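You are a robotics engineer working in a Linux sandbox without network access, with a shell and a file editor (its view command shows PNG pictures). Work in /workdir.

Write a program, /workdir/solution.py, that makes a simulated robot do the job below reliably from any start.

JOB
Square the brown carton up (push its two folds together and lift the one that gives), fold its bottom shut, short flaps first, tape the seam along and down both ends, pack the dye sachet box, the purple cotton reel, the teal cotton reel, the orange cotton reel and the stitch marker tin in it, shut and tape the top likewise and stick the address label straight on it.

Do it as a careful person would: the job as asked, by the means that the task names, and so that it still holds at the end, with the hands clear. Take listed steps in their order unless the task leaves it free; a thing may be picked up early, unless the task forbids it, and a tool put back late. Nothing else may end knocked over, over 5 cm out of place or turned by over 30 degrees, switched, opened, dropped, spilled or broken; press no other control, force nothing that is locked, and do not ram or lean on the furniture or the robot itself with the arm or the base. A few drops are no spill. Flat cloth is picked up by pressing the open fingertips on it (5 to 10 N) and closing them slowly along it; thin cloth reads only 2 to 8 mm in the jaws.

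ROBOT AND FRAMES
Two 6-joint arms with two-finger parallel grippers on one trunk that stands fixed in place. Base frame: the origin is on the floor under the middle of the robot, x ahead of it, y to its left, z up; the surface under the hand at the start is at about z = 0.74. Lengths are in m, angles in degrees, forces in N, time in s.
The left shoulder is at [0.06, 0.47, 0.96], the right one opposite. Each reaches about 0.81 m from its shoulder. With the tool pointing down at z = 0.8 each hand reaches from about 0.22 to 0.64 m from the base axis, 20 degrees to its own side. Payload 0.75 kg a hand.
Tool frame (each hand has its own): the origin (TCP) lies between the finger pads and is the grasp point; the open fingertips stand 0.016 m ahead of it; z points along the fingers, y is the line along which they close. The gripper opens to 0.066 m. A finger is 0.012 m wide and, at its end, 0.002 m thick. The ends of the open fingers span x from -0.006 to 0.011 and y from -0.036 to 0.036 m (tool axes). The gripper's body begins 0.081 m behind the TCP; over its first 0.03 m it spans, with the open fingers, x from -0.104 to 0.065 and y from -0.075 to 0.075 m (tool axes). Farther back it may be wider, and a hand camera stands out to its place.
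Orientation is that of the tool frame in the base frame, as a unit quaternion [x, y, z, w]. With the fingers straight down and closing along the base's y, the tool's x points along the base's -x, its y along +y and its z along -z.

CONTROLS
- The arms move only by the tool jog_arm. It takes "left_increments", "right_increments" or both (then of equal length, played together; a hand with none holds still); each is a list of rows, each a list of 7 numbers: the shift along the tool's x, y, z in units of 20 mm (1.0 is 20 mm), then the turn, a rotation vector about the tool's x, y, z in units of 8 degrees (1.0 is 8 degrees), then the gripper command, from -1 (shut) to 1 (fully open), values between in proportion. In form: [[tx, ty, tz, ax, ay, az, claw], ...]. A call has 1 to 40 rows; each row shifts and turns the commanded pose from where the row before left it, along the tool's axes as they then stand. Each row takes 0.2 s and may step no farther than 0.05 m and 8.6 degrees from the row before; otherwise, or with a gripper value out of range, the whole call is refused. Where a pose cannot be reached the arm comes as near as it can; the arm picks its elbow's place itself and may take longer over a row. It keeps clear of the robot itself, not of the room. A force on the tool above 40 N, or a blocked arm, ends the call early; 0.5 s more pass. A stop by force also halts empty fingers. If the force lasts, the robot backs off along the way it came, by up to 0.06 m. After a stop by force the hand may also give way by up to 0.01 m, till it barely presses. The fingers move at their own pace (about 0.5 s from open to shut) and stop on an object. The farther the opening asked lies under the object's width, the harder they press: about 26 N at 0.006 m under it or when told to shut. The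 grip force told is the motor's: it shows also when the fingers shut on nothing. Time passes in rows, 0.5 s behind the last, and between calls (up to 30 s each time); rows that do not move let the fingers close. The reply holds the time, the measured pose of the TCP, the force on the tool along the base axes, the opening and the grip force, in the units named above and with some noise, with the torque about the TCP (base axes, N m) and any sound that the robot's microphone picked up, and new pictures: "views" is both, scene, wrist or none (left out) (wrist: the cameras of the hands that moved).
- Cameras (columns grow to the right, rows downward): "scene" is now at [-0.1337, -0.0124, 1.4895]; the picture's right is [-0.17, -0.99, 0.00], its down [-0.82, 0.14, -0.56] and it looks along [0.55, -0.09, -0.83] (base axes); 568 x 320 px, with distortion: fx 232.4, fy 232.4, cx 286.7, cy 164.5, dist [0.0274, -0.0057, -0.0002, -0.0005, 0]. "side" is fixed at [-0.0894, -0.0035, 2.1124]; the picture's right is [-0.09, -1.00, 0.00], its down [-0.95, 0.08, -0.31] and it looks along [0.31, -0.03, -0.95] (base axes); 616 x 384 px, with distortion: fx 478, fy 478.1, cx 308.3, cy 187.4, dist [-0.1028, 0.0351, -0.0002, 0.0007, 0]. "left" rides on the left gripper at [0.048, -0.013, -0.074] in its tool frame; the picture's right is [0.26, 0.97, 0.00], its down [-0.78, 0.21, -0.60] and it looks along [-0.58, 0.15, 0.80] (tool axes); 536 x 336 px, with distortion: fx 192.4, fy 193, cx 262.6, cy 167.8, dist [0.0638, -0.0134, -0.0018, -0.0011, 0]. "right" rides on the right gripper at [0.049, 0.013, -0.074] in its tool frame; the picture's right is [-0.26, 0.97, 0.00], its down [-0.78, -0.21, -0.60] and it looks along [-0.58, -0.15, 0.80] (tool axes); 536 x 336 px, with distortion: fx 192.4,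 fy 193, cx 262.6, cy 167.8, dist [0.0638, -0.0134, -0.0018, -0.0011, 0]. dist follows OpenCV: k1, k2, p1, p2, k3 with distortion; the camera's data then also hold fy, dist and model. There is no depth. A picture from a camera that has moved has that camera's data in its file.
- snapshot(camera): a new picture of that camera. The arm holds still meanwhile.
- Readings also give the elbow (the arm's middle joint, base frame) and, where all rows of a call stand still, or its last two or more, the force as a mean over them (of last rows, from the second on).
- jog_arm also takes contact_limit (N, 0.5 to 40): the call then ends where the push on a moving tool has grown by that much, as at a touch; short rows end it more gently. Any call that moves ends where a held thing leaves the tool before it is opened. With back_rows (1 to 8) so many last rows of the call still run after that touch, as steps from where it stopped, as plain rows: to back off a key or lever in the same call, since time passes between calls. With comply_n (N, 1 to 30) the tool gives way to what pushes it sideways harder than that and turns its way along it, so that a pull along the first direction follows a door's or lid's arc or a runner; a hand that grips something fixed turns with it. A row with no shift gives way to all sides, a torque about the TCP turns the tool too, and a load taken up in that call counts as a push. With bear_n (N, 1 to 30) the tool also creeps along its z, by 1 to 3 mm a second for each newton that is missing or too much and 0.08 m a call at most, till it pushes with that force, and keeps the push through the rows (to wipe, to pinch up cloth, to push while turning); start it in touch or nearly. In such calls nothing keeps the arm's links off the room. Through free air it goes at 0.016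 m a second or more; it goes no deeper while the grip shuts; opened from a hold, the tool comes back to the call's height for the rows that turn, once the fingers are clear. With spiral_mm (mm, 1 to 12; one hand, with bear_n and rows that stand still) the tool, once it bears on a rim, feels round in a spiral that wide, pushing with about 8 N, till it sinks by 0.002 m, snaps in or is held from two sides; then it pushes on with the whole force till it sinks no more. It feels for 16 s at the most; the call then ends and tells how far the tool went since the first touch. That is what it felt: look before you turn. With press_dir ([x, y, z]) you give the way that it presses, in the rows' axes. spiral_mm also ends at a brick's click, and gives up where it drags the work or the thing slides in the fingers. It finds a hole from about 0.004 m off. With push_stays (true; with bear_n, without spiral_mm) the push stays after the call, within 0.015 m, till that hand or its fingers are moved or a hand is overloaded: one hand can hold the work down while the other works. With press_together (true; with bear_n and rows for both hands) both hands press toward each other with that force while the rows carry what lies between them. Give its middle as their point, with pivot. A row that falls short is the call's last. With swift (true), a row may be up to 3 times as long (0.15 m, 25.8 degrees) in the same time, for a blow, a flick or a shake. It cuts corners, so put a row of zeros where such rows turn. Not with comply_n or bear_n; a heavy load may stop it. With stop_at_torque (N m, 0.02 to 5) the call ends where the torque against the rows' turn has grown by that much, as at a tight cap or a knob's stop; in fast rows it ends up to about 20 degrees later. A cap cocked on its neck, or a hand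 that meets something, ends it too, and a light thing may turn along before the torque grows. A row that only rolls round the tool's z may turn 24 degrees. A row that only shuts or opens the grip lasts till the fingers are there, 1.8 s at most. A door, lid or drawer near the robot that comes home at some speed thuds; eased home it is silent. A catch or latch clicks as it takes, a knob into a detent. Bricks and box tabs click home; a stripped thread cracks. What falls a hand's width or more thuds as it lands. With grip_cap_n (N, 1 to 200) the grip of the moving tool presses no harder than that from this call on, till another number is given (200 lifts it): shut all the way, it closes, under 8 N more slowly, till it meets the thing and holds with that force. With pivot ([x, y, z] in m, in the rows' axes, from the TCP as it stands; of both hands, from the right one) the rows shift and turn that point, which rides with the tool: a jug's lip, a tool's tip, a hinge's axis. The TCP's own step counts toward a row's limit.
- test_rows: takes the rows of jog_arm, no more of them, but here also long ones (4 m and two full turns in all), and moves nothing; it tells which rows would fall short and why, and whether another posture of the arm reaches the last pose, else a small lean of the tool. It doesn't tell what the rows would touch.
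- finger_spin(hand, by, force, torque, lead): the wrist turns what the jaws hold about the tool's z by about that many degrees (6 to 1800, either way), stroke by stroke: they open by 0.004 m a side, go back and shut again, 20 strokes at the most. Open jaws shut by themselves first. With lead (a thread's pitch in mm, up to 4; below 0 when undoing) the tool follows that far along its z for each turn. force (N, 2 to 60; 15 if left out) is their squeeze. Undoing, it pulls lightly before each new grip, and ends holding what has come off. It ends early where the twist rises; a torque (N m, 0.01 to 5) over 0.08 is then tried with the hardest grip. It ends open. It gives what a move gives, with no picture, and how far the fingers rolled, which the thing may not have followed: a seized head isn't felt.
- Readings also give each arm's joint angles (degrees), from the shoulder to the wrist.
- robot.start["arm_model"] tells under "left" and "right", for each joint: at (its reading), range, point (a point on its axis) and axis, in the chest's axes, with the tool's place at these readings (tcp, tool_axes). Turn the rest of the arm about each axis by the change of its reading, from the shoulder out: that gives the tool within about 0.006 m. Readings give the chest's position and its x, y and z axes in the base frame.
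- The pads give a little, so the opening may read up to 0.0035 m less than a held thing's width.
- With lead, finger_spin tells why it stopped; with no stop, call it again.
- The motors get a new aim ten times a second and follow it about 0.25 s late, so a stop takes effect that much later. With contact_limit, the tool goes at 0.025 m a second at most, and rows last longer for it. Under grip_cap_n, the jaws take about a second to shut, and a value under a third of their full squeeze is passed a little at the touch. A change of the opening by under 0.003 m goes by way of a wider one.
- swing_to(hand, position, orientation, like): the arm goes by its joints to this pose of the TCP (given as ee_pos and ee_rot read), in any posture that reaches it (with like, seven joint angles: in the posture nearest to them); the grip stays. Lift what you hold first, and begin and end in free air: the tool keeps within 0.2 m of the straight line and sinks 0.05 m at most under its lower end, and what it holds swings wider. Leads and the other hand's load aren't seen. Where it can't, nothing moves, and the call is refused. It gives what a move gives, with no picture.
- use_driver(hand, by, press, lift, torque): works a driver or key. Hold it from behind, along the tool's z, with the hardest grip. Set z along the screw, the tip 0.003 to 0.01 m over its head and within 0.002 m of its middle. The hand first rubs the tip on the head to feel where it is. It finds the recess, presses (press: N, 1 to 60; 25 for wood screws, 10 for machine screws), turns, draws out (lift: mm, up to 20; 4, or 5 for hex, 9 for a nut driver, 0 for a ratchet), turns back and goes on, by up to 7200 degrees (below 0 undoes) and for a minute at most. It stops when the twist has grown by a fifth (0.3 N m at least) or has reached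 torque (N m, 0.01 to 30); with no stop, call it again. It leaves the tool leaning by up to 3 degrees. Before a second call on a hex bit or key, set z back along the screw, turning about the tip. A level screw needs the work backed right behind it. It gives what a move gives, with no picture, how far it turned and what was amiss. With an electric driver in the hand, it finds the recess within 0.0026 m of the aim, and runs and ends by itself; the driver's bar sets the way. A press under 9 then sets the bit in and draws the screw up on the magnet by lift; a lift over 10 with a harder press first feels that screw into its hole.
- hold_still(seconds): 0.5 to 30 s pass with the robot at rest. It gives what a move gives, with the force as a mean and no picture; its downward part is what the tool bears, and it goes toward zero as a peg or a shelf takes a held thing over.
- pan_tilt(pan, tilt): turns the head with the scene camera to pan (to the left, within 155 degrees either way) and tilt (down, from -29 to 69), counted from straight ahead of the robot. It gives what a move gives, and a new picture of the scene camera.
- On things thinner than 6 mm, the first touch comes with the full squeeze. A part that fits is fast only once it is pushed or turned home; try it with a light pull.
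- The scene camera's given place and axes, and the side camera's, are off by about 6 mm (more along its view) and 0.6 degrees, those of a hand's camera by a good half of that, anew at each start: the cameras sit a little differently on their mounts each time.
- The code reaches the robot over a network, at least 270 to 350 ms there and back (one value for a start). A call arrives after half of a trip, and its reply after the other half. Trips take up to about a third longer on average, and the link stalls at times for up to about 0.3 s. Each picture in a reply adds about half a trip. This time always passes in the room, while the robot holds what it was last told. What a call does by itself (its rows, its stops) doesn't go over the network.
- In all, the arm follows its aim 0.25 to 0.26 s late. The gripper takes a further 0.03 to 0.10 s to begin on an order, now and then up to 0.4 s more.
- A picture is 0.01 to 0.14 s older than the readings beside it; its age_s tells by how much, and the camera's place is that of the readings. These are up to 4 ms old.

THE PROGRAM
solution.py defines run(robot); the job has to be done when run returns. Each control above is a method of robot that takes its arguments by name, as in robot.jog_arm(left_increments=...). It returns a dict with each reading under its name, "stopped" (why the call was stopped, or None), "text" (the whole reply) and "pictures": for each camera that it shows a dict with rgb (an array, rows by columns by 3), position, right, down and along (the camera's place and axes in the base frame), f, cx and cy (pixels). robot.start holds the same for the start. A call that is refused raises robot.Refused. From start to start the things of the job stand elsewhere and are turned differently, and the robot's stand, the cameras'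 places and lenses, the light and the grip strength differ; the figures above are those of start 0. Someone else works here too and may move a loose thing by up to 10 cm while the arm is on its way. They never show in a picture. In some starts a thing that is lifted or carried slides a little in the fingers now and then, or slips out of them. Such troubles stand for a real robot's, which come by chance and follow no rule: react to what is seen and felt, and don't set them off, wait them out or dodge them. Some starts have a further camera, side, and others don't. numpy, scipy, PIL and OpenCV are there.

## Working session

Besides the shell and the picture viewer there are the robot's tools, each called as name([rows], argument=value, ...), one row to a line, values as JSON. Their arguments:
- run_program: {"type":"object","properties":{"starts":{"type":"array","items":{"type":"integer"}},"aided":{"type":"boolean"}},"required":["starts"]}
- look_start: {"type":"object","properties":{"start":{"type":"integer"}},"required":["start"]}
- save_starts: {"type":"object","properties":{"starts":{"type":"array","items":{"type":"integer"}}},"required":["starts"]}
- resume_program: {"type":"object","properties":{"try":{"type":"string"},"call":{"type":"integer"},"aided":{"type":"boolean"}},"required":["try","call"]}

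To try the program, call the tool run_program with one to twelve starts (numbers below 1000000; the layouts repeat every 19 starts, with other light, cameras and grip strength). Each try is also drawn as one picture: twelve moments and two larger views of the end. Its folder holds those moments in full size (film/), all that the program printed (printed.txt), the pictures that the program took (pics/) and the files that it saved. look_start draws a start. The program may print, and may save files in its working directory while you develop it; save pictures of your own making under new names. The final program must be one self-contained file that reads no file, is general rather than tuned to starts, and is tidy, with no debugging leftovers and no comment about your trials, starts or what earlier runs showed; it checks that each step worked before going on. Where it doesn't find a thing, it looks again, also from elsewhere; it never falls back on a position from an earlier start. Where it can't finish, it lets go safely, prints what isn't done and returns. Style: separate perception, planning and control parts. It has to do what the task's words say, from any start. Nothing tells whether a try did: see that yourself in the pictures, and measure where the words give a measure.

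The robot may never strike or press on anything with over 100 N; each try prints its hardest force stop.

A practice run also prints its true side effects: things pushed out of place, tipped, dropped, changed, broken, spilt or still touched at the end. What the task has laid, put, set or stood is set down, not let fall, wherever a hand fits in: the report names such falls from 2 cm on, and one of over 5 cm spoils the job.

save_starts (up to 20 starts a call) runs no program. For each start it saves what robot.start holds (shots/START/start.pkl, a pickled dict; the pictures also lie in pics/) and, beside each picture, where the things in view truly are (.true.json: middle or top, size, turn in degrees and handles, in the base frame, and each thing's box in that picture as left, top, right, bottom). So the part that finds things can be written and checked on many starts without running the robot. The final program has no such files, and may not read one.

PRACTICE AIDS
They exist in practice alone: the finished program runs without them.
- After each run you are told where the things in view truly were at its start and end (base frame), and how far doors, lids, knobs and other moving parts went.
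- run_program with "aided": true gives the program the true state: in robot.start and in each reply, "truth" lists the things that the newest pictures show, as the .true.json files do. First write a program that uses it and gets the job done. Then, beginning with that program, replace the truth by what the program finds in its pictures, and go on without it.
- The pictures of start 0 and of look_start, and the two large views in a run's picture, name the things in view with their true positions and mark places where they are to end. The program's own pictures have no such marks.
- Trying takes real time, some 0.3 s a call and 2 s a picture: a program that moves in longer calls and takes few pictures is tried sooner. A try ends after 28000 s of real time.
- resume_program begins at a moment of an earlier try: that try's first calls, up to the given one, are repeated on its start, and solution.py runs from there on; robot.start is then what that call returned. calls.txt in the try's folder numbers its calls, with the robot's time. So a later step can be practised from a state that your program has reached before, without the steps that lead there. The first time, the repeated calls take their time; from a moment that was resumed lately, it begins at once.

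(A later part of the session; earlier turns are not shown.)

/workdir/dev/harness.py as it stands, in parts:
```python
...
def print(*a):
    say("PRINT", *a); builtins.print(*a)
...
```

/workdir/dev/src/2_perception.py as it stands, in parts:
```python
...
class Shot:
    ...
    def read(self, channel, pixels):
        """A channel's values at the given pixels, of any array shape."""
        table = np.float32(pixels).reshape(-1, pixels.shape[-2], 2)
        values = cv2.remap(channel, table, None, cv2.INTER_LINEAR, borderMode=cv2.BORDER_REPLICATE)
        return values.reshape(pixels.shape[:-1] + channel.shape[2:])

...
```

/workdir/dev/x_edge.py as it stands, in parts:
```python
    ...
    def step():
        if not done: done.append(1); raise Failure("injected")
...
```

```bash
cd /workdir; sed -n 340,660p dev/src/5_job.py
```

```text
            say("   ", [(t["name"][:6], np.round(apply(inverse(self.carton.pose), np.array(t["centre"])) * 1000 + (0, 0, 52)).astype(int).tolist(), t.get("tilt")) for t in self.arms.robot.last.get("truth", []) if t["name"] in self.used[-1:]])  #DEV
        if len(self.used) == len(ITEMS):
            self.observe_carton()

    # ---- Erecting and folding

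    def drag(self, top, motion, opening):
        """Slides the carton over the table, pressing on a frame on its top."""
        above = self.carton.corners()[:, 2].max() + 0.07 - top[2, 3]
        approach, touch, drag, leave = sliding_goals(top, motion @ top, above, opening)
        self.travel(left=HOME["left"])
        self.approach({"right": approach})
        self.expect(replace(self.carton, pose=motion @ self.carton.pose))
        self.arms.touch(right=touch)
        self.arms.move(GENTLE, right=drag)
        self.arms.move(STEADY, right=leave)
        self.observe_carton()

    def draw_in(self):
        self.observe_carton()
        for _ in range(5):
            bed, middle = self.carton.bed(), shift(HALF_WIDTH, 0, FLAT_HEIGHT)
            distance, angle = apart(bed, self.stations.bed)
            if self.carton.skew > 10 or distance < 0.01 and angle < 4 and squaring_sweep().room(bed, [BASE_PLATE]) > 0.01:
                return
            self.drag(*flat_pull(bed @ middle, self.stations.bed @ middle), 0.0)
        raise Failure("the flat carton does not follow the fingers")

    def square(self):
        self.draw_in()
        arms, bed = self.arms, self.carton.bed()
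        if self.carton.skew < 74:
            approach, touch, squeeze, bend = (fold_goals(bed, part) for part in unfolding(self.carton.skew if self.carton.skew > 6 else FLAT_SKEW))
            self.approach(approach)
            self.expect(*(lying_carton(bed, skew) for skew in (82, 62, 42, 22)))
            arms.touch(**touch)
            arms.move(GENTLE, **squeeze)
            arms.move(GENTLE, **bend)
            arms.move(CAREFUL, **fold_goals(bed, FOLD_LEAVE))
            self.observe_carton()
        if not 74 <= self.carton.skew <= 106:
            raise Failure("the carton did not stay square")

    def turn_over(self, stages, turned):
        approach, squeeze = map(wall_goals, stages[:2])
        self.approach(approach)
        self.expect(turned)
        self.arms.move(GENTLE, **squeeze)
        slack = max(self.arms.slack(), 0)
        if slack > 0.0065:
            raise Failure("the carton's walls gave way")
        carry, lower, release = (wall_goals(part, slack) for part in stages[2:])
        self.arms.move(STEADY, **carry)
        say("      slack", round(slack * 1000, 1), round(self.arms.slack() * 1000, 1))  #DEV
        if self.arms.slack() > 0.005:
            raise Failure("the carton has slipped from the fingers")
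        self.arms.move(STEADY, **lower)
        self.arms.move(GENTLE, **release)
        self.observe_carton()

    def erect(self):
        if self.carton.lying:
            self.square()
            standing = replace(standing_carton(self.stations.pack), skew=self.carton.skew)
            self.turn_over(standing_up(self.carton, standing), standing)
        if self.carton.lying:
            raise Failure("the carton is still lying")

    def turn_upright(self):
        if self.carton.lower != SHUT:
            upright = replace(standing_carton(self.stations.pack, SHUT), skew=180 - self.carton.skew)
            self.turn_over(turning_upright(self.carton, upright), upright)
        if self.carton.lower != SHUT:
            raise Failure("the carton is still upside down")

    def fold_short_flaps(self, place):
        """Folds the short flaps in, and carries the carton by them to where it is taped."""
        arms, rim = self.arms, self.carton.rim
        approach, sweep, pinch = map(short_flap_goals, short_flap_fold(rim))
        folded = self.carton.with_flaps(short=98)
        self.approach(approach)
        self.expect(folded)
        arms.move(CAREFUL, **sweep)
        arms.move(GENTLE, **pinch)
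        if not all(CARD < arms.opening(side) < 4 * CARD for side in SIDES):
            raise Failure("the fingers did not pinch the short flaps to their walls")
        self.carton, self.doubts = replace(folded, pose=place).resting(), [folded]
        carry, release = map(short_flap_goals, short_flap_carry(rim, self.carton.rim))
        arms.move(CAREFUL, **carry)
        arms.move(STEADY, **release)
        self.observe_carton()

    def bend_long_flaps(self, goals, stages, rest):
        """Returns the angles at which the flaps have come to rest."""
        approach, bend, back = (goals(self.carton.rim, part) for part in stages)
        self.approach(approach)
        self.expect(self.carton.with_flaps(long=rest), self.carton.with_flaps(long=rest / 2))
        self.arms.move(GENTLE, **bend)
        self.arms.move(STEADY, **back)
        self.observe_carton()
        return self.carton.upper[::2]

    def fold_long_flaps(self):
        if min(self.bend_long_flaps(long_flap_goals, long_flap_fold(min(self.carton.upper[::2])), 46)) < 32:
            raise Failure("the long flaps did not stay folded")

    def spread_long_flaps(self):
        if max(self.bend_long_flaps(spreading_goals, long_flap_spread(), SPREAD)) > -25:
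            raise Failure("the long flaps did not stay open")

    # ---- Taping

    def take_gun(self):
        if "tape gun" not in self.places:
            raise Failure("the tape gun is nowhere to be seen")
        arms, place = self.arms, self.places["tape gun"]
        way = gun_lift(place, self.obstacles("tape gun"))
        if way is None:
            raise Unreachable("the right hand cannot grasp the tape gun")
        self.travel(right=gun_view(place, way[0]))
        correction = self.sight("tape gun", self.look("right"))
        grasp, *lift = (correction @ pose for pose in way)
        arms.move(STEADY, right=[shift(z=0.07) @ grasp, shift(z=0.05) @ grasp])
        if self.gun_home is None:
            self.gun_home = correction @ place
        self.sight("tape gun", self.look("right"))
        arms.move(STEADY, right=shift(z=0.015) @ grasp)
        arms.settle("right")
        arms.touch(right=on_fingertips(grasp))
        arms.move(GENTLE, right=grasp)
        self.gun_grip = HANGING_GRIP
        self.take("right", "tape gun", gun_load(self.gun_grip), lift)
        way = gun_lift(self.gun_home, self.obstacles())
        if way is not None:
            self.holds["right"] = Hold("tape gun", self.gun_home, way[::-1])

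    def inspect_gun(self):
        """Looks at the fallen gun from above, and returns its place."""
        middle, shots = np.append(origin(self.places["tape gun"])[:2], TABLE), []
        self.travel(left=HOME["left"])
        for aside in (0.04, -0.04):
            eyes = middle + grid((-0.05, -0.1, 0.03), (aside,), (0.26, 0.31))
            self.travel(right=lookout("right", middle, eyes, self.obstacles(), self.arms.goal("right").pose))
            shots.append(self.look("right"))
        del self.places["tape gun"]
        if not self.notice("tape gun", shots, middle, 0.16, fallen=True):
            raise Failure("the tape gun is not where it was")
        return self.places["tape gun"]

    def lay_gun_anew(self):
        """Raises the fallen gun by its handle till it hangs, and lays it down right side up where it can be taken."""
        arms = self.arms
        rise, place, fall = laying_anew(self.places["tape gun"], self.gun_home, self.table, self.obstacles("tape gun"))
        self.approach({"right": [Goal(shift(z=up) @ rise[0], opening=FULL_OPENING) for up in (0.1, 0.025)]})
        arms.touch(right=on_fingertips(rise[0]))
        arms.move(GENTLE, right=rise[0])
        arms.grip(right=0.0)
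        del self.places["tape gun"]
        if not self.grips("right", "tape gun"):
            raise Failure("the fingers did not close on the tape gun")
        arms.move(GENTLE, right=rise)
        arms.hands["right"].load = hanging_load(rise[-1])
        self.holds["right"] = Hold("tape gun", place, fall)
        self.put_back("right")

    def return_gun(self):
        """Brings a gun that has fallen back to where it lay, the same side up."""
        def handy(place):
            return place[2, 2] > 0.5 and gun_lift(place, self.obstacles("tape gun")) is not None

        while self.gun_returns and self.gun_home is not None and "tape gun" in self.places:
            distance, angle = apart(self.places["tape gun"], self.gun_home)
            if distance < 0.035 and angle < 20 and handy(self.places["tape gun"]):
                return
            self.gun_returns -= 1
            place = self.inspect_gun()
            if handy(place):
                self.take_gun()
                self.put_back("right")
            elif abs(place[2, 2]) > 0.5:
                self.lay_gun_anew()
            else:
                way = tipping_over(place, self.obstacles("tape gun"))
                self.approach({"right": way[:2]})
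                self.arms.move(GENTLE, right=way[2:])

    def roll(self, stages, pace=GENTLE):
        """Draws the gun through the stages and returns what was heard."""
        self.arms.sounds.clear()
        self.arms.move(pace, right=roller_goals(self.carton.rim, self.gun_grip, stages))
        gun_state(self)  #DEV
        return self.arms.sounds

    def tape(self):
        if self.carton.upper != SHUT or not self.is_taped():
            self.lay_tape()
            if self.carton.upper != SHUT or not self.is_taped():
                raise Failure("the tape does not run along the seam and down both ends")

    def lay_tape(self):
        arms, rim = self.arms, self.carton.rim
        self.take_gun()
        self.travel(right=roller_goal(rim, self.gun_grip, *TAPE_BESIDE).pose)
        hold = seam_hold(rim)
        self.travel(left=hold[0].pose)
        self.expect(replace(self.carton, upper=SHUT))
        arms.move(STEADY, left=hold[1])
        arms.move(GENTLE, left=hold[2])
        self.roll(TAPE_READY, STEADY)
        grip = locate_gun([self.look("left"), self.look("scene")], arms.pose("right"), self.gun_grip)
        if grip is not None:
            self.gun_grip = grip
        self.roll(TAPE_FAR_WALL)
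        self.roll(TAPE_FAR_HALF)
        arms.move(STEADY, left=seam_hold(rim, -0.095)[1])
        self.travel(left=side_hold(rim)[0].pose)
        arms.move(STEADY, left=side_hold(rim))
        self.roll(TAPE_NEAR_HALF)
        self.roll(TAPE_NEAR_WALL)
        self.roll(TAPE_CUT)
        self.roll(TAPE_LEAVE, STEADY)
        self.travel(right=roller_goal(rim, self.gun_grip, *TAPE_BESIDE).pose)
        arms.move(STEADY, left=side_hold(rim)[::-1])
        self.put_back("right")
        self.observe_carton()

    def is_taped(self):
        rim = self.carton.rim
        ends = {side: apply(rim, (-OUTWARD[side] * HALF_LENGTH, 0, -0.02)) for side in SIDES}
        eyes = {side: apply(rim, grid((0.23, 0.2, 0.17), (-0.09, -0.13), (0.09, 0.14)) * (-OUTWARD[side], -OUTWARD[side], 1)) for side in SIDES}
        shares = taped_shares(self.look_at(ends, eyes), rim)
        say("   tape", shares.round(2))  #DEV
        return shares.min() > 0.85

    # ---- The label

    def make_way_for_label(self):
        """Slides the carton to where the label can be taken and laid on it; returns how far askew the fingers take it."""
        for _ in range(3):
            place = self.carton.place()
            askew, spot = choose_labelling(place, self.places, self.table)
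            say("   askew", askew, origin(spot)[:2].round(2), spot is place)  #DEV
            if spot is place:
                break
            self.drag(self.carton.rim, spot @ inverse(place), FULL_OPENING)
        return askew

    def take_label(self):
        arms = self.arms
        if "address label" in self.places:
            self.label_askew = self.make_way_for_label()
            middle = origin(self.places["address label"]) + (LABEL_HEIGHT - TABLE) * Z
            eyes = [middle + (-0.08, 0.02, up) for up in (0.17, 0.22)]
            self.travel(right=HOME["right"])
            self.travel(left=lookout("left", middle, eyes, self.obstacles(), arms.goal("left").pose))
            self.sight("address label", self.look("left"))
            frame = shift(z=LABEL_HEIGHT - TABLE) @ self.places["address label"]
            self.approach({"left": label_goals(frame, self.label_askew, LABEL_APPROACH)})
            arms.move(GENTLE, left=label_goals(frame, self.label_askew, LABEL_PINCH + LABEL_PEEL))
            arms.hands["left"].load = LABEL_LOAD
            self.places["label feeder"] = self.places.pop("address label")
            self.used.append("address label")

    def lay_label(self):
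        """The left hand lays the label down, and slides its glued finger out while the right one holds the label."""
        arms, frame = self.arms, self.carton.rim @ LABEL_ON_RIM
        self.take_label()
        if arms.hands["left"].load is None:
            return
        self.approach({"right": smoothing_goals("right", frame, SMOOTH_READY)})
        self.approach({"left": label_goals(frame, self.label_askew, LABEL_ARRIVE)})
        error = locate_label([self.look("right"), self.look("scene")], held_label(frame, LABEL_ARRIVE[-1]), 5)
        if error is None:
            arms.hands["left"].load = None
            self.used.remove("address label")
            del self.places["label feeder"]
            raise Failure("the label is not in the fingers")
        aim = frame @ inverse(error) if abs(heading(error)) > 3.5 or length(origin(error)) > 0.008 else frame
        arms.move(GENTLE, left=label_goals(aim, self.label_askew, LABEL_LAY))
        self.hold_label("right")
        arms.hands["left"].load = None
        arms.move(GENTLE, left=label_goals(aim, self.label_askew, LABEL_LEAVE))

    def hold_label(self, side):
        goals = partial(smoothing_goals, side, self.carton.rim @ LABEL_ON_RIM)
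        self.arms.move(CAREFUL, **{side: goals(SMOOTH_DOWN)})
        self.arms.touch(**{side: goals(SMOOTH_TOUCH)})
        self.arms.move(GENTLE, **{side: goals(SMOOTH_HOLD)})

    def smooth_label(self):
        """Each hand rubs its half of the label outwards while the other one holds the carton."""
        arms, frame = self.arms, self.carton.rim @ LABEL_ON_RIM
        for side in ("right", "left"):
            if not arms.goal(side).push.any():
                self.approach({side: smoothing_goals(side, frame, SMOOTH_DOWN[:1])})
                self.hold_label(side)
        for side in SIDES:
            arms.move(GENTLE, **{side: smoothing_goals(side, frame, SMOOTH_RUB + SMOOTH_HOLD * (side == "left"))})
        arms.move(STEADY, **{side: smoothing_goals(side, frame, SMOOTH_DOWN[::-1]) for side in SIDES})
        self.observe_carton()
        error = locate_label([self.look(camera) for camera in (*SIDES, "scene")], self.carton.rim @ LABEL_ON_RIM, 0.5)
        if error is None or abs(heading(error)) > 6:
            print("The label does not lie straight on the carton.")


def run(robot):
    job = Job(robot)
    steps = job.steps()
    for index, (_, step) in enumerate(steps):
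        try:
            job.persist(step)
        except Failure as failure:
            print(f"Stopped: {failure}. Not done: {', '.join(what for what, _ in steps[index:])}.")
            with suppress(Failure):
                job.let_go()
            return
    print("The carton is packed, taped and labelled.")
```

```bash
cd /workdir; cat tools/tapes.py; cat dev/harness.py; ls runs | tail -30
```

```text
import sys,glob,re
for d in sorted(sum((glob.glob(f'/workdir/runs/{p}*') for p in sys.argv[1:]),[])):
    L=open(d+'/log.txt').read().split('\n'); step=None; cur=[]
    for i,l in enumerate(L):
        if l.startswith('== '): step=l.split()[1]
        if 'gun fit' in l: cur=[]; fit=re.findall(r'-?\d+\.\d+',l); fit='fit %3.0f %3.0f %4.1f'%(float(fit[0])*1000,float(fit[2])*1000,float(fit[4])) if len(fit)>5 else ''
        if ' roll:' in l and 'jog_' in l: e=re.search(r'e\[(.*?)\] r([\d.]+)',l); last=e and ' '.join('%3s'%x for x in e.group(1).split())+' r%4s'%e.group(2)
        if '>>' in l:
            m=re.search(r'roller \[(.*?)\] believed \[(.*?)\] lean (-?\d+) (.*)',l)
            cur.append((last+' '+(' '.join('%4s'%x for x in m.group(1).split())+' L%3s'%m.group(3) if m else ' '*19),l.count('rip'),'snap' in l))
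        if l.startswith('   tape [') and len(cur)>=5:
            print(d.split('/')[-1].replace('start','').ljust(8),step.rjust(2),fit,'|',cur[3][0],cur[3][1],'S'*cur[3][2],'|',cur[4][0],cur[4][1],'S'*cur[4][2],'|',l[8:]); cur=[]


# ---- development harness (not part of the final program) ----
import pickle, base64, traceback, sys, time as _time, builtins
np.set_printoptions(precision=4, suppress=True, linewidth=220)
_LOG = open("log.txt", "w")
def say(*a):
    _LOG.write(" ".join(str(x) for x in a) + "\n"); _LOG.flush()
def _pack(o):
    if isinstance(o, (_Rec,)): return None
    if isinstance(o, dict): return {k: _pack(v) for k, v in o.items() if k != "pictures"}
    if isinstance(o, (list, tuple, set)): return type(o)(_pack(v) for v in o)
    if type(o).__name__ in globals() and hasattr(o, "__dict__"): return {"__c": type(o).__name__, "d": _pack(vars(o))}
    return o
def _unpack(o):
    if isinstance(o, dict) and "__c" in o:
        x = object.__new__(globals()[o["__c"]]); x.__dict__.update(_unpack(o["d"])); return x
    if isinstance(o, dict): return {k: _unpack(v) for k, v in o.items()}
    if isinstance(o, (list, tuple, set)): return type(o)(_unpack(v) for v in o)
    return o
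def _carton(T):
    o = [n[13:].replace(" flap", "").replace("bottom", "B").replace("top", "T").replace(" wall", "W").replace("front", "f").replace("back", "b").replace("left", "l").replace("right", "r").replace(" ", "") + "=%.0f" % t["now"] for n, t in T.items() if n.startswith("brown carton ") and "now" in t and abs(t["now"]) > 1.5]
    c, i = T.get("brown carton"), T.get("brown carton inside")
    return (f"in {i['top']} yaw {i['yaw']} " if i else "") + (f"tilt {c['tilt']} " if c else "") + " ".join(sorted(o))
class _Rec:
    def __init__(s, robot, n):
        s.robot, s.start, s.Refused, s.n, s.log, s.job, s.last = robot, robot.start, robot.Refused, n, [], None, robot.start
    def __getattr__(s, name):
        def call(**kw):
            if WATCH and name == "jog_arm": kw.setdefault("views", WATCH)
            s.n += 1
            try: r = getattr(s.robot, name)(**kw)
            except s.Refused as e: say(s.n, "REFUSED", name, e); raise
            s.last = r
            f = sys._getframe(1); where = []
            while f and len(where) < 2:
                if not f.f_code.co_qualname.startswith(("Arms", "run", "_", "<")) and "<" not in f.f_code.co_name: where.append(f"{f.f_code.co_name}:{f.f_lineno}")
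                f = f.f_back
            pics = {c: dict(p, rgb=cv2.imencode(".png", p["rgb"])[1].tobytes()) for c, p in (r.get("pictures") or {}).items()}
            job = s.job
            s.log.append(dict(n=s.n, name=name, where=where, r={k: v for k, v in r.items() if k != "pictures"}, pics=pics,
                              cal=job and _pack(job.calibration), goal=job and {h: _pack(job.arms.goal(h)) for h in SIDES}))
            if ("survey" in str(where) or where[0].startswith("travel") or name == "snapshot" and not WATCH) and not r.get("stopped") and "out of reach" not in r["text"]: return r
            line = f"{s.n} t{r.get('time_s',0):.0f} {where[0] if where else ''} {name[:4]}"
            if name == "snapshot": line += " " + kw["camera"]
            for h in SIDES:
                if job and (h + "_increments" in kw or kw.get("hand") == h):
                    job.arms.reading = r; p, g = job.arms.pose(h), job.arms.goal(h).pose
                    line += f" | {h[0]} {np.round(origin(p), 3)} e{np.round((origin(p) - origin(g)) * 1000).astype(int)} r{apart(p, g)[1]:.1f}"
                    if job.arms.goal(h).push.any(): line += f" F{np.round(r[h + '_wrist_force']).astype(int)} T{length(r[h + '_wrist_torque']):.2f}"
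                    if job.arms.goal(h).opening < 0.065: line += f" o{r[h + '_opening']:.4f}"
            say(line)
            for l in r["text"].split("\n"):
                if not l.startswith(("time_s", "left_", "right_", "chest", "head", "left joints", "right joints", "stops so")) and l.strip() and l not in ("stopped: None", "taken"): say("    TEXT", l[:200])
            T = {t["name"]: t for t in r.get("truth", [])}
            if pics and T and "survey" not in str(where) and _carton(T) not in ("", getattr(s, "_said", None)): s._said = _carton(T); say("      TRUE", s._said)
            return r
        call.__name__ = name
        return call
def print(*a):
    say("PRINT", *a); builtins.print(*a)
def run(robot):
    state = _unpack(pickle.loads(base64.b64decode(STATE))) if STATE else None
    rec = _Rec(robot, state["n"] if state else 0); marks = rec.marks = {}
    if state:
        job = state["job"]; job.arms.robot = rec; job.arms.reading = robot.start
        for k, v in vars(Job(rec)).items(): job.__dict__.setdefault(k, v)
    else: job = Job(rec)
    rec.job = job
    try:
        for k, (name, step) in enumerate(job.steps() + [("end", lambda: None)]):
            if state and k < {n: i for i, (n, _) in enumerate(job.steps())}.get(state["name"], 1 if state["k"] < 3 else 99): continue
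            marks[k] = dict(k=k, n=rec.n, name=name, job=_pack(job))
            if k >= STOP: break
            say(f"== {k} {name} (call {rec.n})"); job.persist(step, TRIES)
        if "extra" in globals():
            extra(job); marks[99] = dict(k=99, n=rec.n, name="extra", job=_pack(job))
    except Exception as e:
        say("EXC", type(e).__name__, str(e)[:130], "@", " ".join(f"{x.name}:{x.lineno}" for x in traceback.extract_tb(e.__traceback__)[2:]))
    finally:
        pickle.dump(dict(log=rec.log, marks=marks, job=_pack(job)), open("log.pkl", "wb"))
def gun_state(job):
    if not job.arms.robot.start.get("truth"): return say("   >>", job.arms.sounds)
    job.look("right"); g = {t["name"]: t for t in job.arms.robot.last.get("truth", [])}.get("red tape gun")
    if not g: return say("   >>", job.arms.sounds)
    d = np.array(g["handles"][0]) - g["centre"]; G0 = job.arms.pose("right") @ inverse(job.gun_grip)
    def res(x):
        G = spin(x) @ G0
        return np.r_[(G[:3, :3] @ [-0.0934, -0.017, 0] - d) * 1000, np.degrees(np.arccos(np.clip(G[2, 2], -1, 1))) - g["tilt"], wrap(heading(G) - g["yaw"]) * np.hypot(G[0, 0], G[1, 0]) * 0.5]
    G = spin(least_squares(res, np.zeros(3) + 0.1).x) @ G0; G[:3, 3] = np.array(g["centre"])
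    i = {t["name"]: t for t in job.arms.robot.last.get("truth", [])}.get("brown carton inside")
    L = inverse(job.carton.rim) @ G; B = inverse(job.carton.rim) @ G0
    say("   >> roller", np.round(apply(L, GUN_ROLLER) * 1000).astype(int), "believed", np.round(apply(B, GUN_ROLLER) * 1000).astype(int), "lean %.0f" % np.degrees(np.arctan2(L[0, 0], -L[2, 0])), job.arms.sounds)
108_start220
108_start221
108_start222
108_start224
108_start225
109_start225
110_start225
111_start224
112_start221
113_start228
113_start229
113_start230
113_start237
113_start238
113_start240
113_start243
113_start246
114_start228
115_start247
115_start248
115_start249
115_start250
115_start252
115_start253
115_start256
115_start258
115_start259
115_start260
115_start261
115_start263
```

```bash
cd /workdir; cat tools/lib.py; cat tools/mk.py; cat tools/q.sh; cat tools/ed.py
```

```text
# shared by the offline tools: the program's parts, and access to recorded runs
import sys,glob,os,pickle,json,time
for _f in sorted(glob.glob('/workdir/dev/src/[1-5]_*.py')): exec(compile(open(_f).read(),_f,'exec'))
say=print
np.set_printoptions(precision=4,suppress=True,linewidth=200)
def truth_of(s):
    T={}
    for f in glob.glob(f'/workdir/shots/{s}/pics/*.true.json'):
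        for t in json.load(open(f))['things']: T[t['name']]=t
    return T
def readpose(r,h):
    p=shift(*r[h+'_ee_pos']); p[:3,:3]=Rotation.from_quat(r[h+'_ee_rot']).as_matrix(); return p
def show(ims,cols=3,scale=1,name='a'):
    h=max(i.shape[0] for i in ims); w=max(i.shape[1] for i in ims)
    ims=[np.pad(i if i.ndim==3 else np.dstack([i]*3),((0,h-i.shape[0]),(0,w-i.shape[1]),(0,0))) for i in ims]
    cols=min(cols,len(ims))
    while len(ims)%cols: ims.append(ims[0]*0)
    m=np.vstack([np.hstack(ims[i:i+cols]) for i in range(0,len(ims),cols)]).astype(np.uint8)
    cv2.imwrite(f'/workdir/view/{name}.png',cv2.resize(m,None,fx=scale,fy=scale,interpolation=cv2.INTER_AREA if scale<1 else cv2.INTER_CUBIC)[...,::-1])
def draw(shot,boxes,k=1,im=None,col=(0,255,0)):
    if im is None: im=cv2.resize(shot.rgb,None,fx=k,fy=k,interpolation=cv2.INTER_CUBIC)
    i,l,a=edge_points(boxes,0.004); P=place_points(boxes,i,l); P=P[shot.shows(P)]
    for u in (shot.project(P)+0.5)*k: im[int(u[1]),int(u[0])]=col
    return im
def _unpack(o):
    if isinstance(o, dict) and "__c" in o:
        x = object.__new__(globals()[o["__c"]]); x.__dict__.update(_unpack(o["d"])); return x
    if isinstance(o, dict): return {k: _unpack(v) for k, v in o.items()}
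    if isinstance(o, (list, tuple, set)): return type(o)(_unpack(v) for v in o)
    return o
class Run:
    def __init__(s,name='-'):
        s.dir=sorted(glob.glob('/workdir/runs/*'))[-1] if name=='-' else name if '/' in name else sorted(glob.glob(f'/workdir/runs/{name}*'))[0]
        d=pickle.load(open(s.dir+'/log.pkl','rb')); s.log={e['n']:e for e in d['log']}; s.marks=d['marks']; s.job=_unpack(d['job']); s.name=s.dir.split('/')[-1]
        last=next((e['r'] for e in s.log.values() if 'left_ee_pos' in e['r']),{})
        for e in s.log.values(): last=e['r']=dict({k:v for k,v in last.items() if k!='truth'},**e['r'])
    def at(s,k): return _unpack(s.marks[k]['job'])
    def shot(s,n,c=None,cal=True):
        e=s.log[n]; c=c or next(iter(e['pics'])); p=dict(e['pics'][c]); p['rgb']=cv2.imdecode(np.frombuffer(p['rgb'],np.uint8),1)
        x=Shot(c,p,joints_for(c,readpose(e['r'],c)) if c in SIDES else None); x.n=n
        return s.job.calibration.correct(x) if cal and c!='side' else x
    def shots(s,a=0,b=9999,cams=None,cal=True): return [s.shot(n,c,cal) for n,e in s.log.items() if a<=n<=b for c in e['pics'] if (c in cams if cams else c!='side')]
    def truth(s,a=0,b=9999): return {t['name']:t for n,e in s.log.items() if a<=n<=b for t in e['r'].get('truth',[])}
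def true_gun(T,G0):
    g=T.get("red tape gun")
    if not g: return None
    d=np.array(g["handles"][0])-g["centre"]
    def res(x):
        G=spin(x)@G0
        return np.r_[(G[:3,:3]@[-0.0934,-0.017,0]-d)*1000,np.degrees(np.arccos(np.clip(G[2,2],-1,1)))-g["tilt"],wrap(heading(G)-g["yaw"])*np.hypot(G[0,0],G[1,0])*0.5]
    G=spin(least_squares(res,np.zeros(3)+0.1).x)@G0; G[:3,3]=g["centre"]; return G
def hand_at(R,n,h): return tool_pose(h,joints_for(h,readpose(R.log[n]['r'],h))+R.job.calibration.offsets[h])
def recalibrate(R):
    """Calibration from the run's survey pictures with the present code."""
    n=R.marks[1]['n'] if 1 in R.marks else 43; S=R.shots(0,min(n,43),cal=False); C=Calibration(); C.balance(S[:1])
    flat=search_carton([C.correct(S[0])],lying_carton(placed(0.35,-0.1,TABLE,-90)),0.25,range(-40,41,4))
    S=R.shots(0,min(n,43),cal=False); C.balance(S); carton,m=C.solve(S,flat); R.job.calibration=C; return carton,S,m
def grown(box, margin): return replace(box, half=box.half + margin)
# mk.py [final] [stop=N] [watch=scene|both] [from=RUN:STEP] [extra=file] -> solution.py
import sys,glob,pickle,base64,py_compile
o=dict(a.split('=') if '=' in a else (a,1) for a in sys.argv[1:])
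src=''.join(open(f).read() for f in sorted(glob.glob('/workdir/dev/src/[1-5]_*.py')))
if 'final' in o: src=''.join(l for l in src.splitlines(True) if '#DEV' not in l)
else:
    st=None
    if 'from' in o:
        r,k=o['from'].split(':'); run=glob.glob(f'/workdir/runs/{r}*')[0]; D=pickle.load(open(run+'/log.pkl','rb')); m=dict(k=99,n=D['log'][-1]['n'],name='end',job=D['job']) if k=='end' else D['marks'][int(k)]
        st=base64.b64encode(pickle.dumps(m)).decode(); print('resume',run.split('/')[-1],'call',m['n'],'step',m['name'])
    src+=open('/workdir/dev/harness.py').read()+f"\nSTOP={o.get('stop',99)}\nTRIES={o.get('tries',6)}\nWATCH={o.get('watch')!r}\nSTATE={st!r}\n"
    if 'extra' in o: src+=open(o['extra']).read()
open('/workdir/solution.py','w').write(src); py_compile.compile('/workdir/solution.py',doraise=True)
# q.sh run from-step [to-step] : compact log (no call lines unless V=1)
f=$(ls -d /workdir/runs/$1*|head -1)/log.txt
awk -v a="$2" -v b="${3:-99}" '/^== /{on=($2>=a && $2<=b)} on||/^EXC/' $f | { [ -n "$V" ] && cat || grep -v "^[0-9]"; } | cut -c1-${W:-200}
def sub(f,*pairs):
    p='/workdir/dev/src/'+f; s=open(p).read()
    for a,b in pairs:
        assert s.count(a)==1,(f,s.count(a),a[:70]); s=s.replace(a,b)
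    open(p,'w').write(s)
def between(f,a,b,new):
    p='/workdir/dev/src/'+f; s=open(p).read(); assert s.count(a)==1,(f,s.count(a),a); i=s.index(a); j=s.index(b,i) if b else len(s)
    open(p,'w').write(s[:i]+new+s[j:])
G,P,PL,C,J='1_geometry.py','2_perception.py','3_planning.py','4_control.py','5_job.py'
```

```bash
cd /workdir; cat > tools/tapes2.py <<'EOF'
import sys,glob,re
for d in sorted(sum((glob.glob(f'/workdir/runs/{p}*') for p in sys.argv[1:]),[])):
    L=open(d+'/log.txt').read().split('\n'); step=None; cur=[]
    for i,l in enumerate(L):
        if l.startswith('== '): step=l.split()[1]
        if 'gun fit' in l: cur=[]
        if '>>' in l:
            m=re.search(r'roller \[(.*?)\] believed \[(.*?)\] lean (-?\d+) (.*)',l)
            if m:
                t=[int(x) for x in m.group(1).split()]; b=[int(x) for x in m.group(2).split()]
                cur.append('%4d%4d%4d/%4d%4d L%2s'%(t[0],t[1],t[2],b[0],b[2],m.group(3)))
            else: cur.append(' '*25)
        if l.startswith('   tape [') and len(cur)>=6:
            print(d.split('/')[-1].replace('start','').ljust(7),step.rjust(2),'|'.join(cur[i] for i in (1,2,3,4)),l[8:]); cur=[]
EOF
python3 tools/tapes2.py 108 113 115
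```

```text
108_209  4   16   2  15/   5  17 L17|-132   0   7/-142   9 L25|-125   8 -62/-119 -44 L51|-129   4 -54/-109 -37 L31 [1. 1. 1.]
108_209 14    7  -3  15/  -1  14 L15|-134  -3  10/-142   7 L26|-124   4 -58/-116 -45 L52|-126   6 -52/-111 -41 L32 [1. 1. 1.]
108_210  4    2   3  14/   4  18 L18|-145  -2   5/-145   9 L27|-135  -2 -61/-118 -40 L53|-137  -3 -54/-110 -37 L33 [1. 1. 1.]
108_210 14    0   1  15/   1  21 L17|-146   0   3/-146   9 L26|-131  -5 -58/-120 -42 L54|-135  -2 -53/-110 -35 L34 [1. 1. 1.]
108_211  4   13  -1  15/   4  20 L17|-136  -3   3/-142  10 L25|-125  -8 -66/-114 -41 L50|-129  -4 -54/-109 -33 L31 [1.   1.   0.97]
108_211 14    9   2  15/   2  17 L16|-138  -1   7/-144   9 L25|-123  -4 -60/-112 -40 L51|-129  -1 -51/-108 -35 L32 [0.07 1.   1.  ]
108_211 14   14  -3  15/   6  18 L17|-135  -5   7/-143   9 L26|-120  -8 -61/-110 -40 L51|-126  -6 -52/-106 -36 L33 [1. 1. 1.]
108_213  4    3 -10  15/  -1  12 L15|-139 -10  11/-142   8 L25|-130  -2 -50/-119 -40 L53|-128   1 -49/-108 -41 L31 [1. 1. 1.]
108_213 14   -3 -12  15/  -2  15 L14|-142 -12  13/-145  11 L25|-124  -6 -48/-118 -40 L54|-126  -6 -51/-111 -42 L33 [1. 1. 1.]
108_214  4   -1  -1  15/   7  17 L17|-151  -9   4/-145   5 L26|-135   3 -55/-121 -45 L55|-138   3 -53/-113 -40 L33 [1. 1. 1.]
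108_216  4   13   4  14/   8  18 L18|-137   1   6/-141   9 L27|-128   9 -58/-121 -44 L54|-128   0 -52/-107 -37 L33 [1. 1. 1.]
108_216 14    3   1  15/   1  18 L16|-140   1   6/-143  10 L26|-127   4 -57/-119 -42 L53|-128   5 -52/-111 -38 L34 [1. 1. 1.]
108_219  4   14   4  14/   9  19 L18|-138  -1   6/-142   9 L26|-127   6 -60/-117 -40 L52|-129  -2 -52/-106 -33 L32 [1. 1. 1.]
108_220  4    7   0  15/   6  19 L17|-138  -6   5/-143   9 L27|-130   5 -56/-123 -42 L54|-129  -2 -52/-108 -36 L33 [1. 1. 1.]
108_220 14    9   1  15/   8  19 L17|-139  -7   4/-142   8 L26|-127   1 -55/-121 -43 L55|-127   0 -53/-111 -39 L34 [1. 1. 1.]
108_221  4   15   3  14/   9  20 L20|-148  -5   0/-145   7 L25|-132  -2 -65/-113 -40 L51|-135  -2 -54/-107 -33 L33 [0.57 1.   1.  ]
108_221  4    7   1  14/   6  19 L18|-150  -8   2/-145   8 L25|-131  -7 -62/-111 -39 L52|-132  -5 -53/-105 -34 L34 [0.57 1.   1.  ]
108_221  4   28   6  15/  11  21 L23|-151  -1  -4/-145   8 L24|-129  11 -66/-117 -43 L52|-133   6 -57/-108 -34 L33 [1. 1. 1.]
108_222  4    5  -5  15/   4  16 L16|-142  -7   8/-144   9 L26|-130   0 -54/-118 -40 L53|-132   0 -50/-107 -37 L31 [1. 1. 1.]
108_224  4   11   4  15/   4  19 L17|-140   6   4/-145   8 L25|-126  11 -63/-117 -43 L51|-129   6 -55/-107 -36 L32 [1. 1. 1.]
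108_225  4    4   1  15/   4  18 L17|-147  -4   4/-144  10 L26|-129  11 -59/-116 -39 L53|-130   4 -54/-102 -33 L33 [0.17 1.   1.  ]
108_225  4   20   1  15/   7  19 L21|-145  -2  -1/-144   8 L26|-127  12 -62/-117 -40 L53|-129  -3 -57/-104 -34 L34 [0.17 1.   1.  ]
108_225  4   24   1  15/   6  18 L23|-149   0  -2/-146   9 L25|-126  14 -63/-118 -39 L53|-132   5 -59/-107 -34 L33 [0.2 1.  1. ]
108_225  4    5  -4  15/   4  17 L18|-148  -7   4/-147   8 L26|-124   5 -59/-113 -42 L55|-127  -2 -55/-100 -37 L34 [0.17 1.   1.  ]
108_225  4    2  -5  15/  -1  17 L18|-148  -6   5/-148   9 L26|-126   2 -59/-115 -39 L54|-127  -4 -54/-100 -35 L34 [0.17 1.   1.  ]
108_225  4    1  -3  15/   0  17 L17|-150  -6   6/-149   9 L26|-127   6 -54/-115 -38 L55|-127   4 -54/-101 -36 L34 [0.23 1.   1.  ]
115_247  4    8   4  15/   3  16 L16|-138   2   7/-144   7 L26|-127   9 -52/-118 -38 L53|-130  11 -52/-111 -39 L32 [1. 1. 1.]
115_247 14    2   0  15/  -1  13 L15|-140  -4   9/-143   7 L26|-125   1 -49/-114 -40 L54|-126   3 -51/-109 -45 L34 [1. 1. 1.]
115_248  4    7   2  14/  10  24 L19|-150  -6  -1/-144  10 L26|-134  -4 -66/-115 -38 L51|-139  -8 -56/-109 -33 L33 [1. 1. 1.]
115_248 14   -7   0  15/   0  21 L16|-150  -4   3/-147  10 L27|-133  -8 -57/-117 -37 L53|-136  -4 -55/-111 -37 L34 [1. 1. 1.]
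115_249  4   32   1  15/  11  23 L21|-138  -6   0/-144  12 L25|-123  -9 -64/-116 -35 L50|-132  -6 -57/-113 -32 L31 [1. 1. 1.]
115_249 14   16  -1  15/   4  21 L18|-139  -6   4/-147  10 L26|-123 -12 -60/-113 -36 L51|-129  -9 -53/-110 -33 L32 [1. 1. 1.]
115_250  4    4  -3  15/   4  15 L16|-141  -4  10/-142  10 L26|-119  -9 -52/-103 -36 L52|-122 -10 -51/-100 -41 L33 [1. 1. 1.]
115_250 14   -1   5  15/   0  18 L15|-143   4   9/-141  10 L25|-133  11 -55/-117 -37 L51|-136  12 -52/-111 -38 L32 [0.37 0.97 0.67]
115_250 14    3  -8  15/   1  15 L16|-140  -8  12/-141  12 L26|-124   0   8/-128  -1 L66|-117 -19 -23/ -98 -18 L37 [1. 1. 1.]
115_253  4   18   3  15/   8  17 L17|-133  -1   8/-141   9 L26|-124   7   5/-133   1 L64|-122  12 -49/-109 -37 L33 [1. 1. 1.]
115_253 14   15   1  15/   5  16 L17|-133   0   9/-143   9 L26|-119   7   8/-131   1 L66|-118   5   7/-125   7 L42 [1. 1. 1.]
115_256  4   13   3  15/   6  20 L17|-137  -4   6/-143  11 L25|-116   2   5/-127   0 L66|-118 -14 -49/ -99 -36 L34 [1. 1. 1.]
115_258  4   19  -1  14/   9  20 L20|-145  -8   1/-145   8 L25|-129  10 -57/-118 -37 L52|-134  -2 -55/-108 -34 L32 [1. 1. 1.]
115_258 14    5  -5  15/   4  17 L17|-145 -10   7/-144   9 L26|-127  -4 -55/-112 -38 L52|-131  -2 -52/-109 -39 L33 [1. 1. 1.]
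115_260  4    1  -7  15/   1  14 L16|-144 -10  10/-144   9 L25|-121  -5   5/-125  -5 L65|-116 -18 -25/-101 -23 L38 [1. 1. 1.]
115_260 14   -2 -11  14/   0  14 L15|-143 -14  12/-143   9 L25| -74   8  16/ -84  -5 L71| -44  14  15/ -58   0 L53 [0.1 1.  1. ]
115_260 14   -3 -12  14/  -1  14 L15|-145 -15  13/-145  11 L25| -74   2  16/ -83  -4 L71| -43   4  16/ -59  -4 L54 [0.1 1.  1. ]
115_260 14   -1 -11  15/  -1  14 L15|-144 -11  14/-143  11 L25| -76   8  16/ -85  -5 L71| -47  15  15/ -59   0 L53 [0.1 1.  1. ]
115_260 14    0  -8  15/   0  15 L15|-145 -11  13/-144  11 L25| -74   8  17/ -84  -5 L71| -47  16  16/ -61   0 L53 [0.1 1.  1. ]
115_260 14   -2 -12  14/  -2  15 L15|-144 -14  14/-143  13 L25| -78   7  14/ -86  -4 L70| -48  15  17/ -62   0 L53 [0.07 1.   1.  ]
115_260 14   -5 -11  15/  -2  15 L14|-143 -10  15/-141  13 L25| -77   8  14/ -85  -4 L70| -46  16  16/ -59   0 L53 [0.1 1.  1. ]
115_261  4   17  -3  14/  12  21 L19|-143  -3  -2/-141   8 L25|-130   5 -66/-115 -40 L50|-139   1 -60/-109 -36 L30 [1. 1. 1.]
115_261 14    1  -5  15/   2  19 L16|-145  -4   3/-144   7 L25|-128  -2 -63/-112 -40 L51|-132   0 -55/-109 -38 L33 [1. 1. 1.]
115_263  4    8  -5  15/   8  20 L17|-144 -10   3/-145   9 L26|-130   0 -56/-117 -36 L53|-130  -8 -53/-106 -35 L33 [1. 1. 1.]
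115_263 14    7  -3  15/   6  19 L17|-143 -10   4/-142   8 L26|-127   0 -58/-115 -38 L53|-130  -1 -53/-108 -37 L34 [1. 1. 1.]
```

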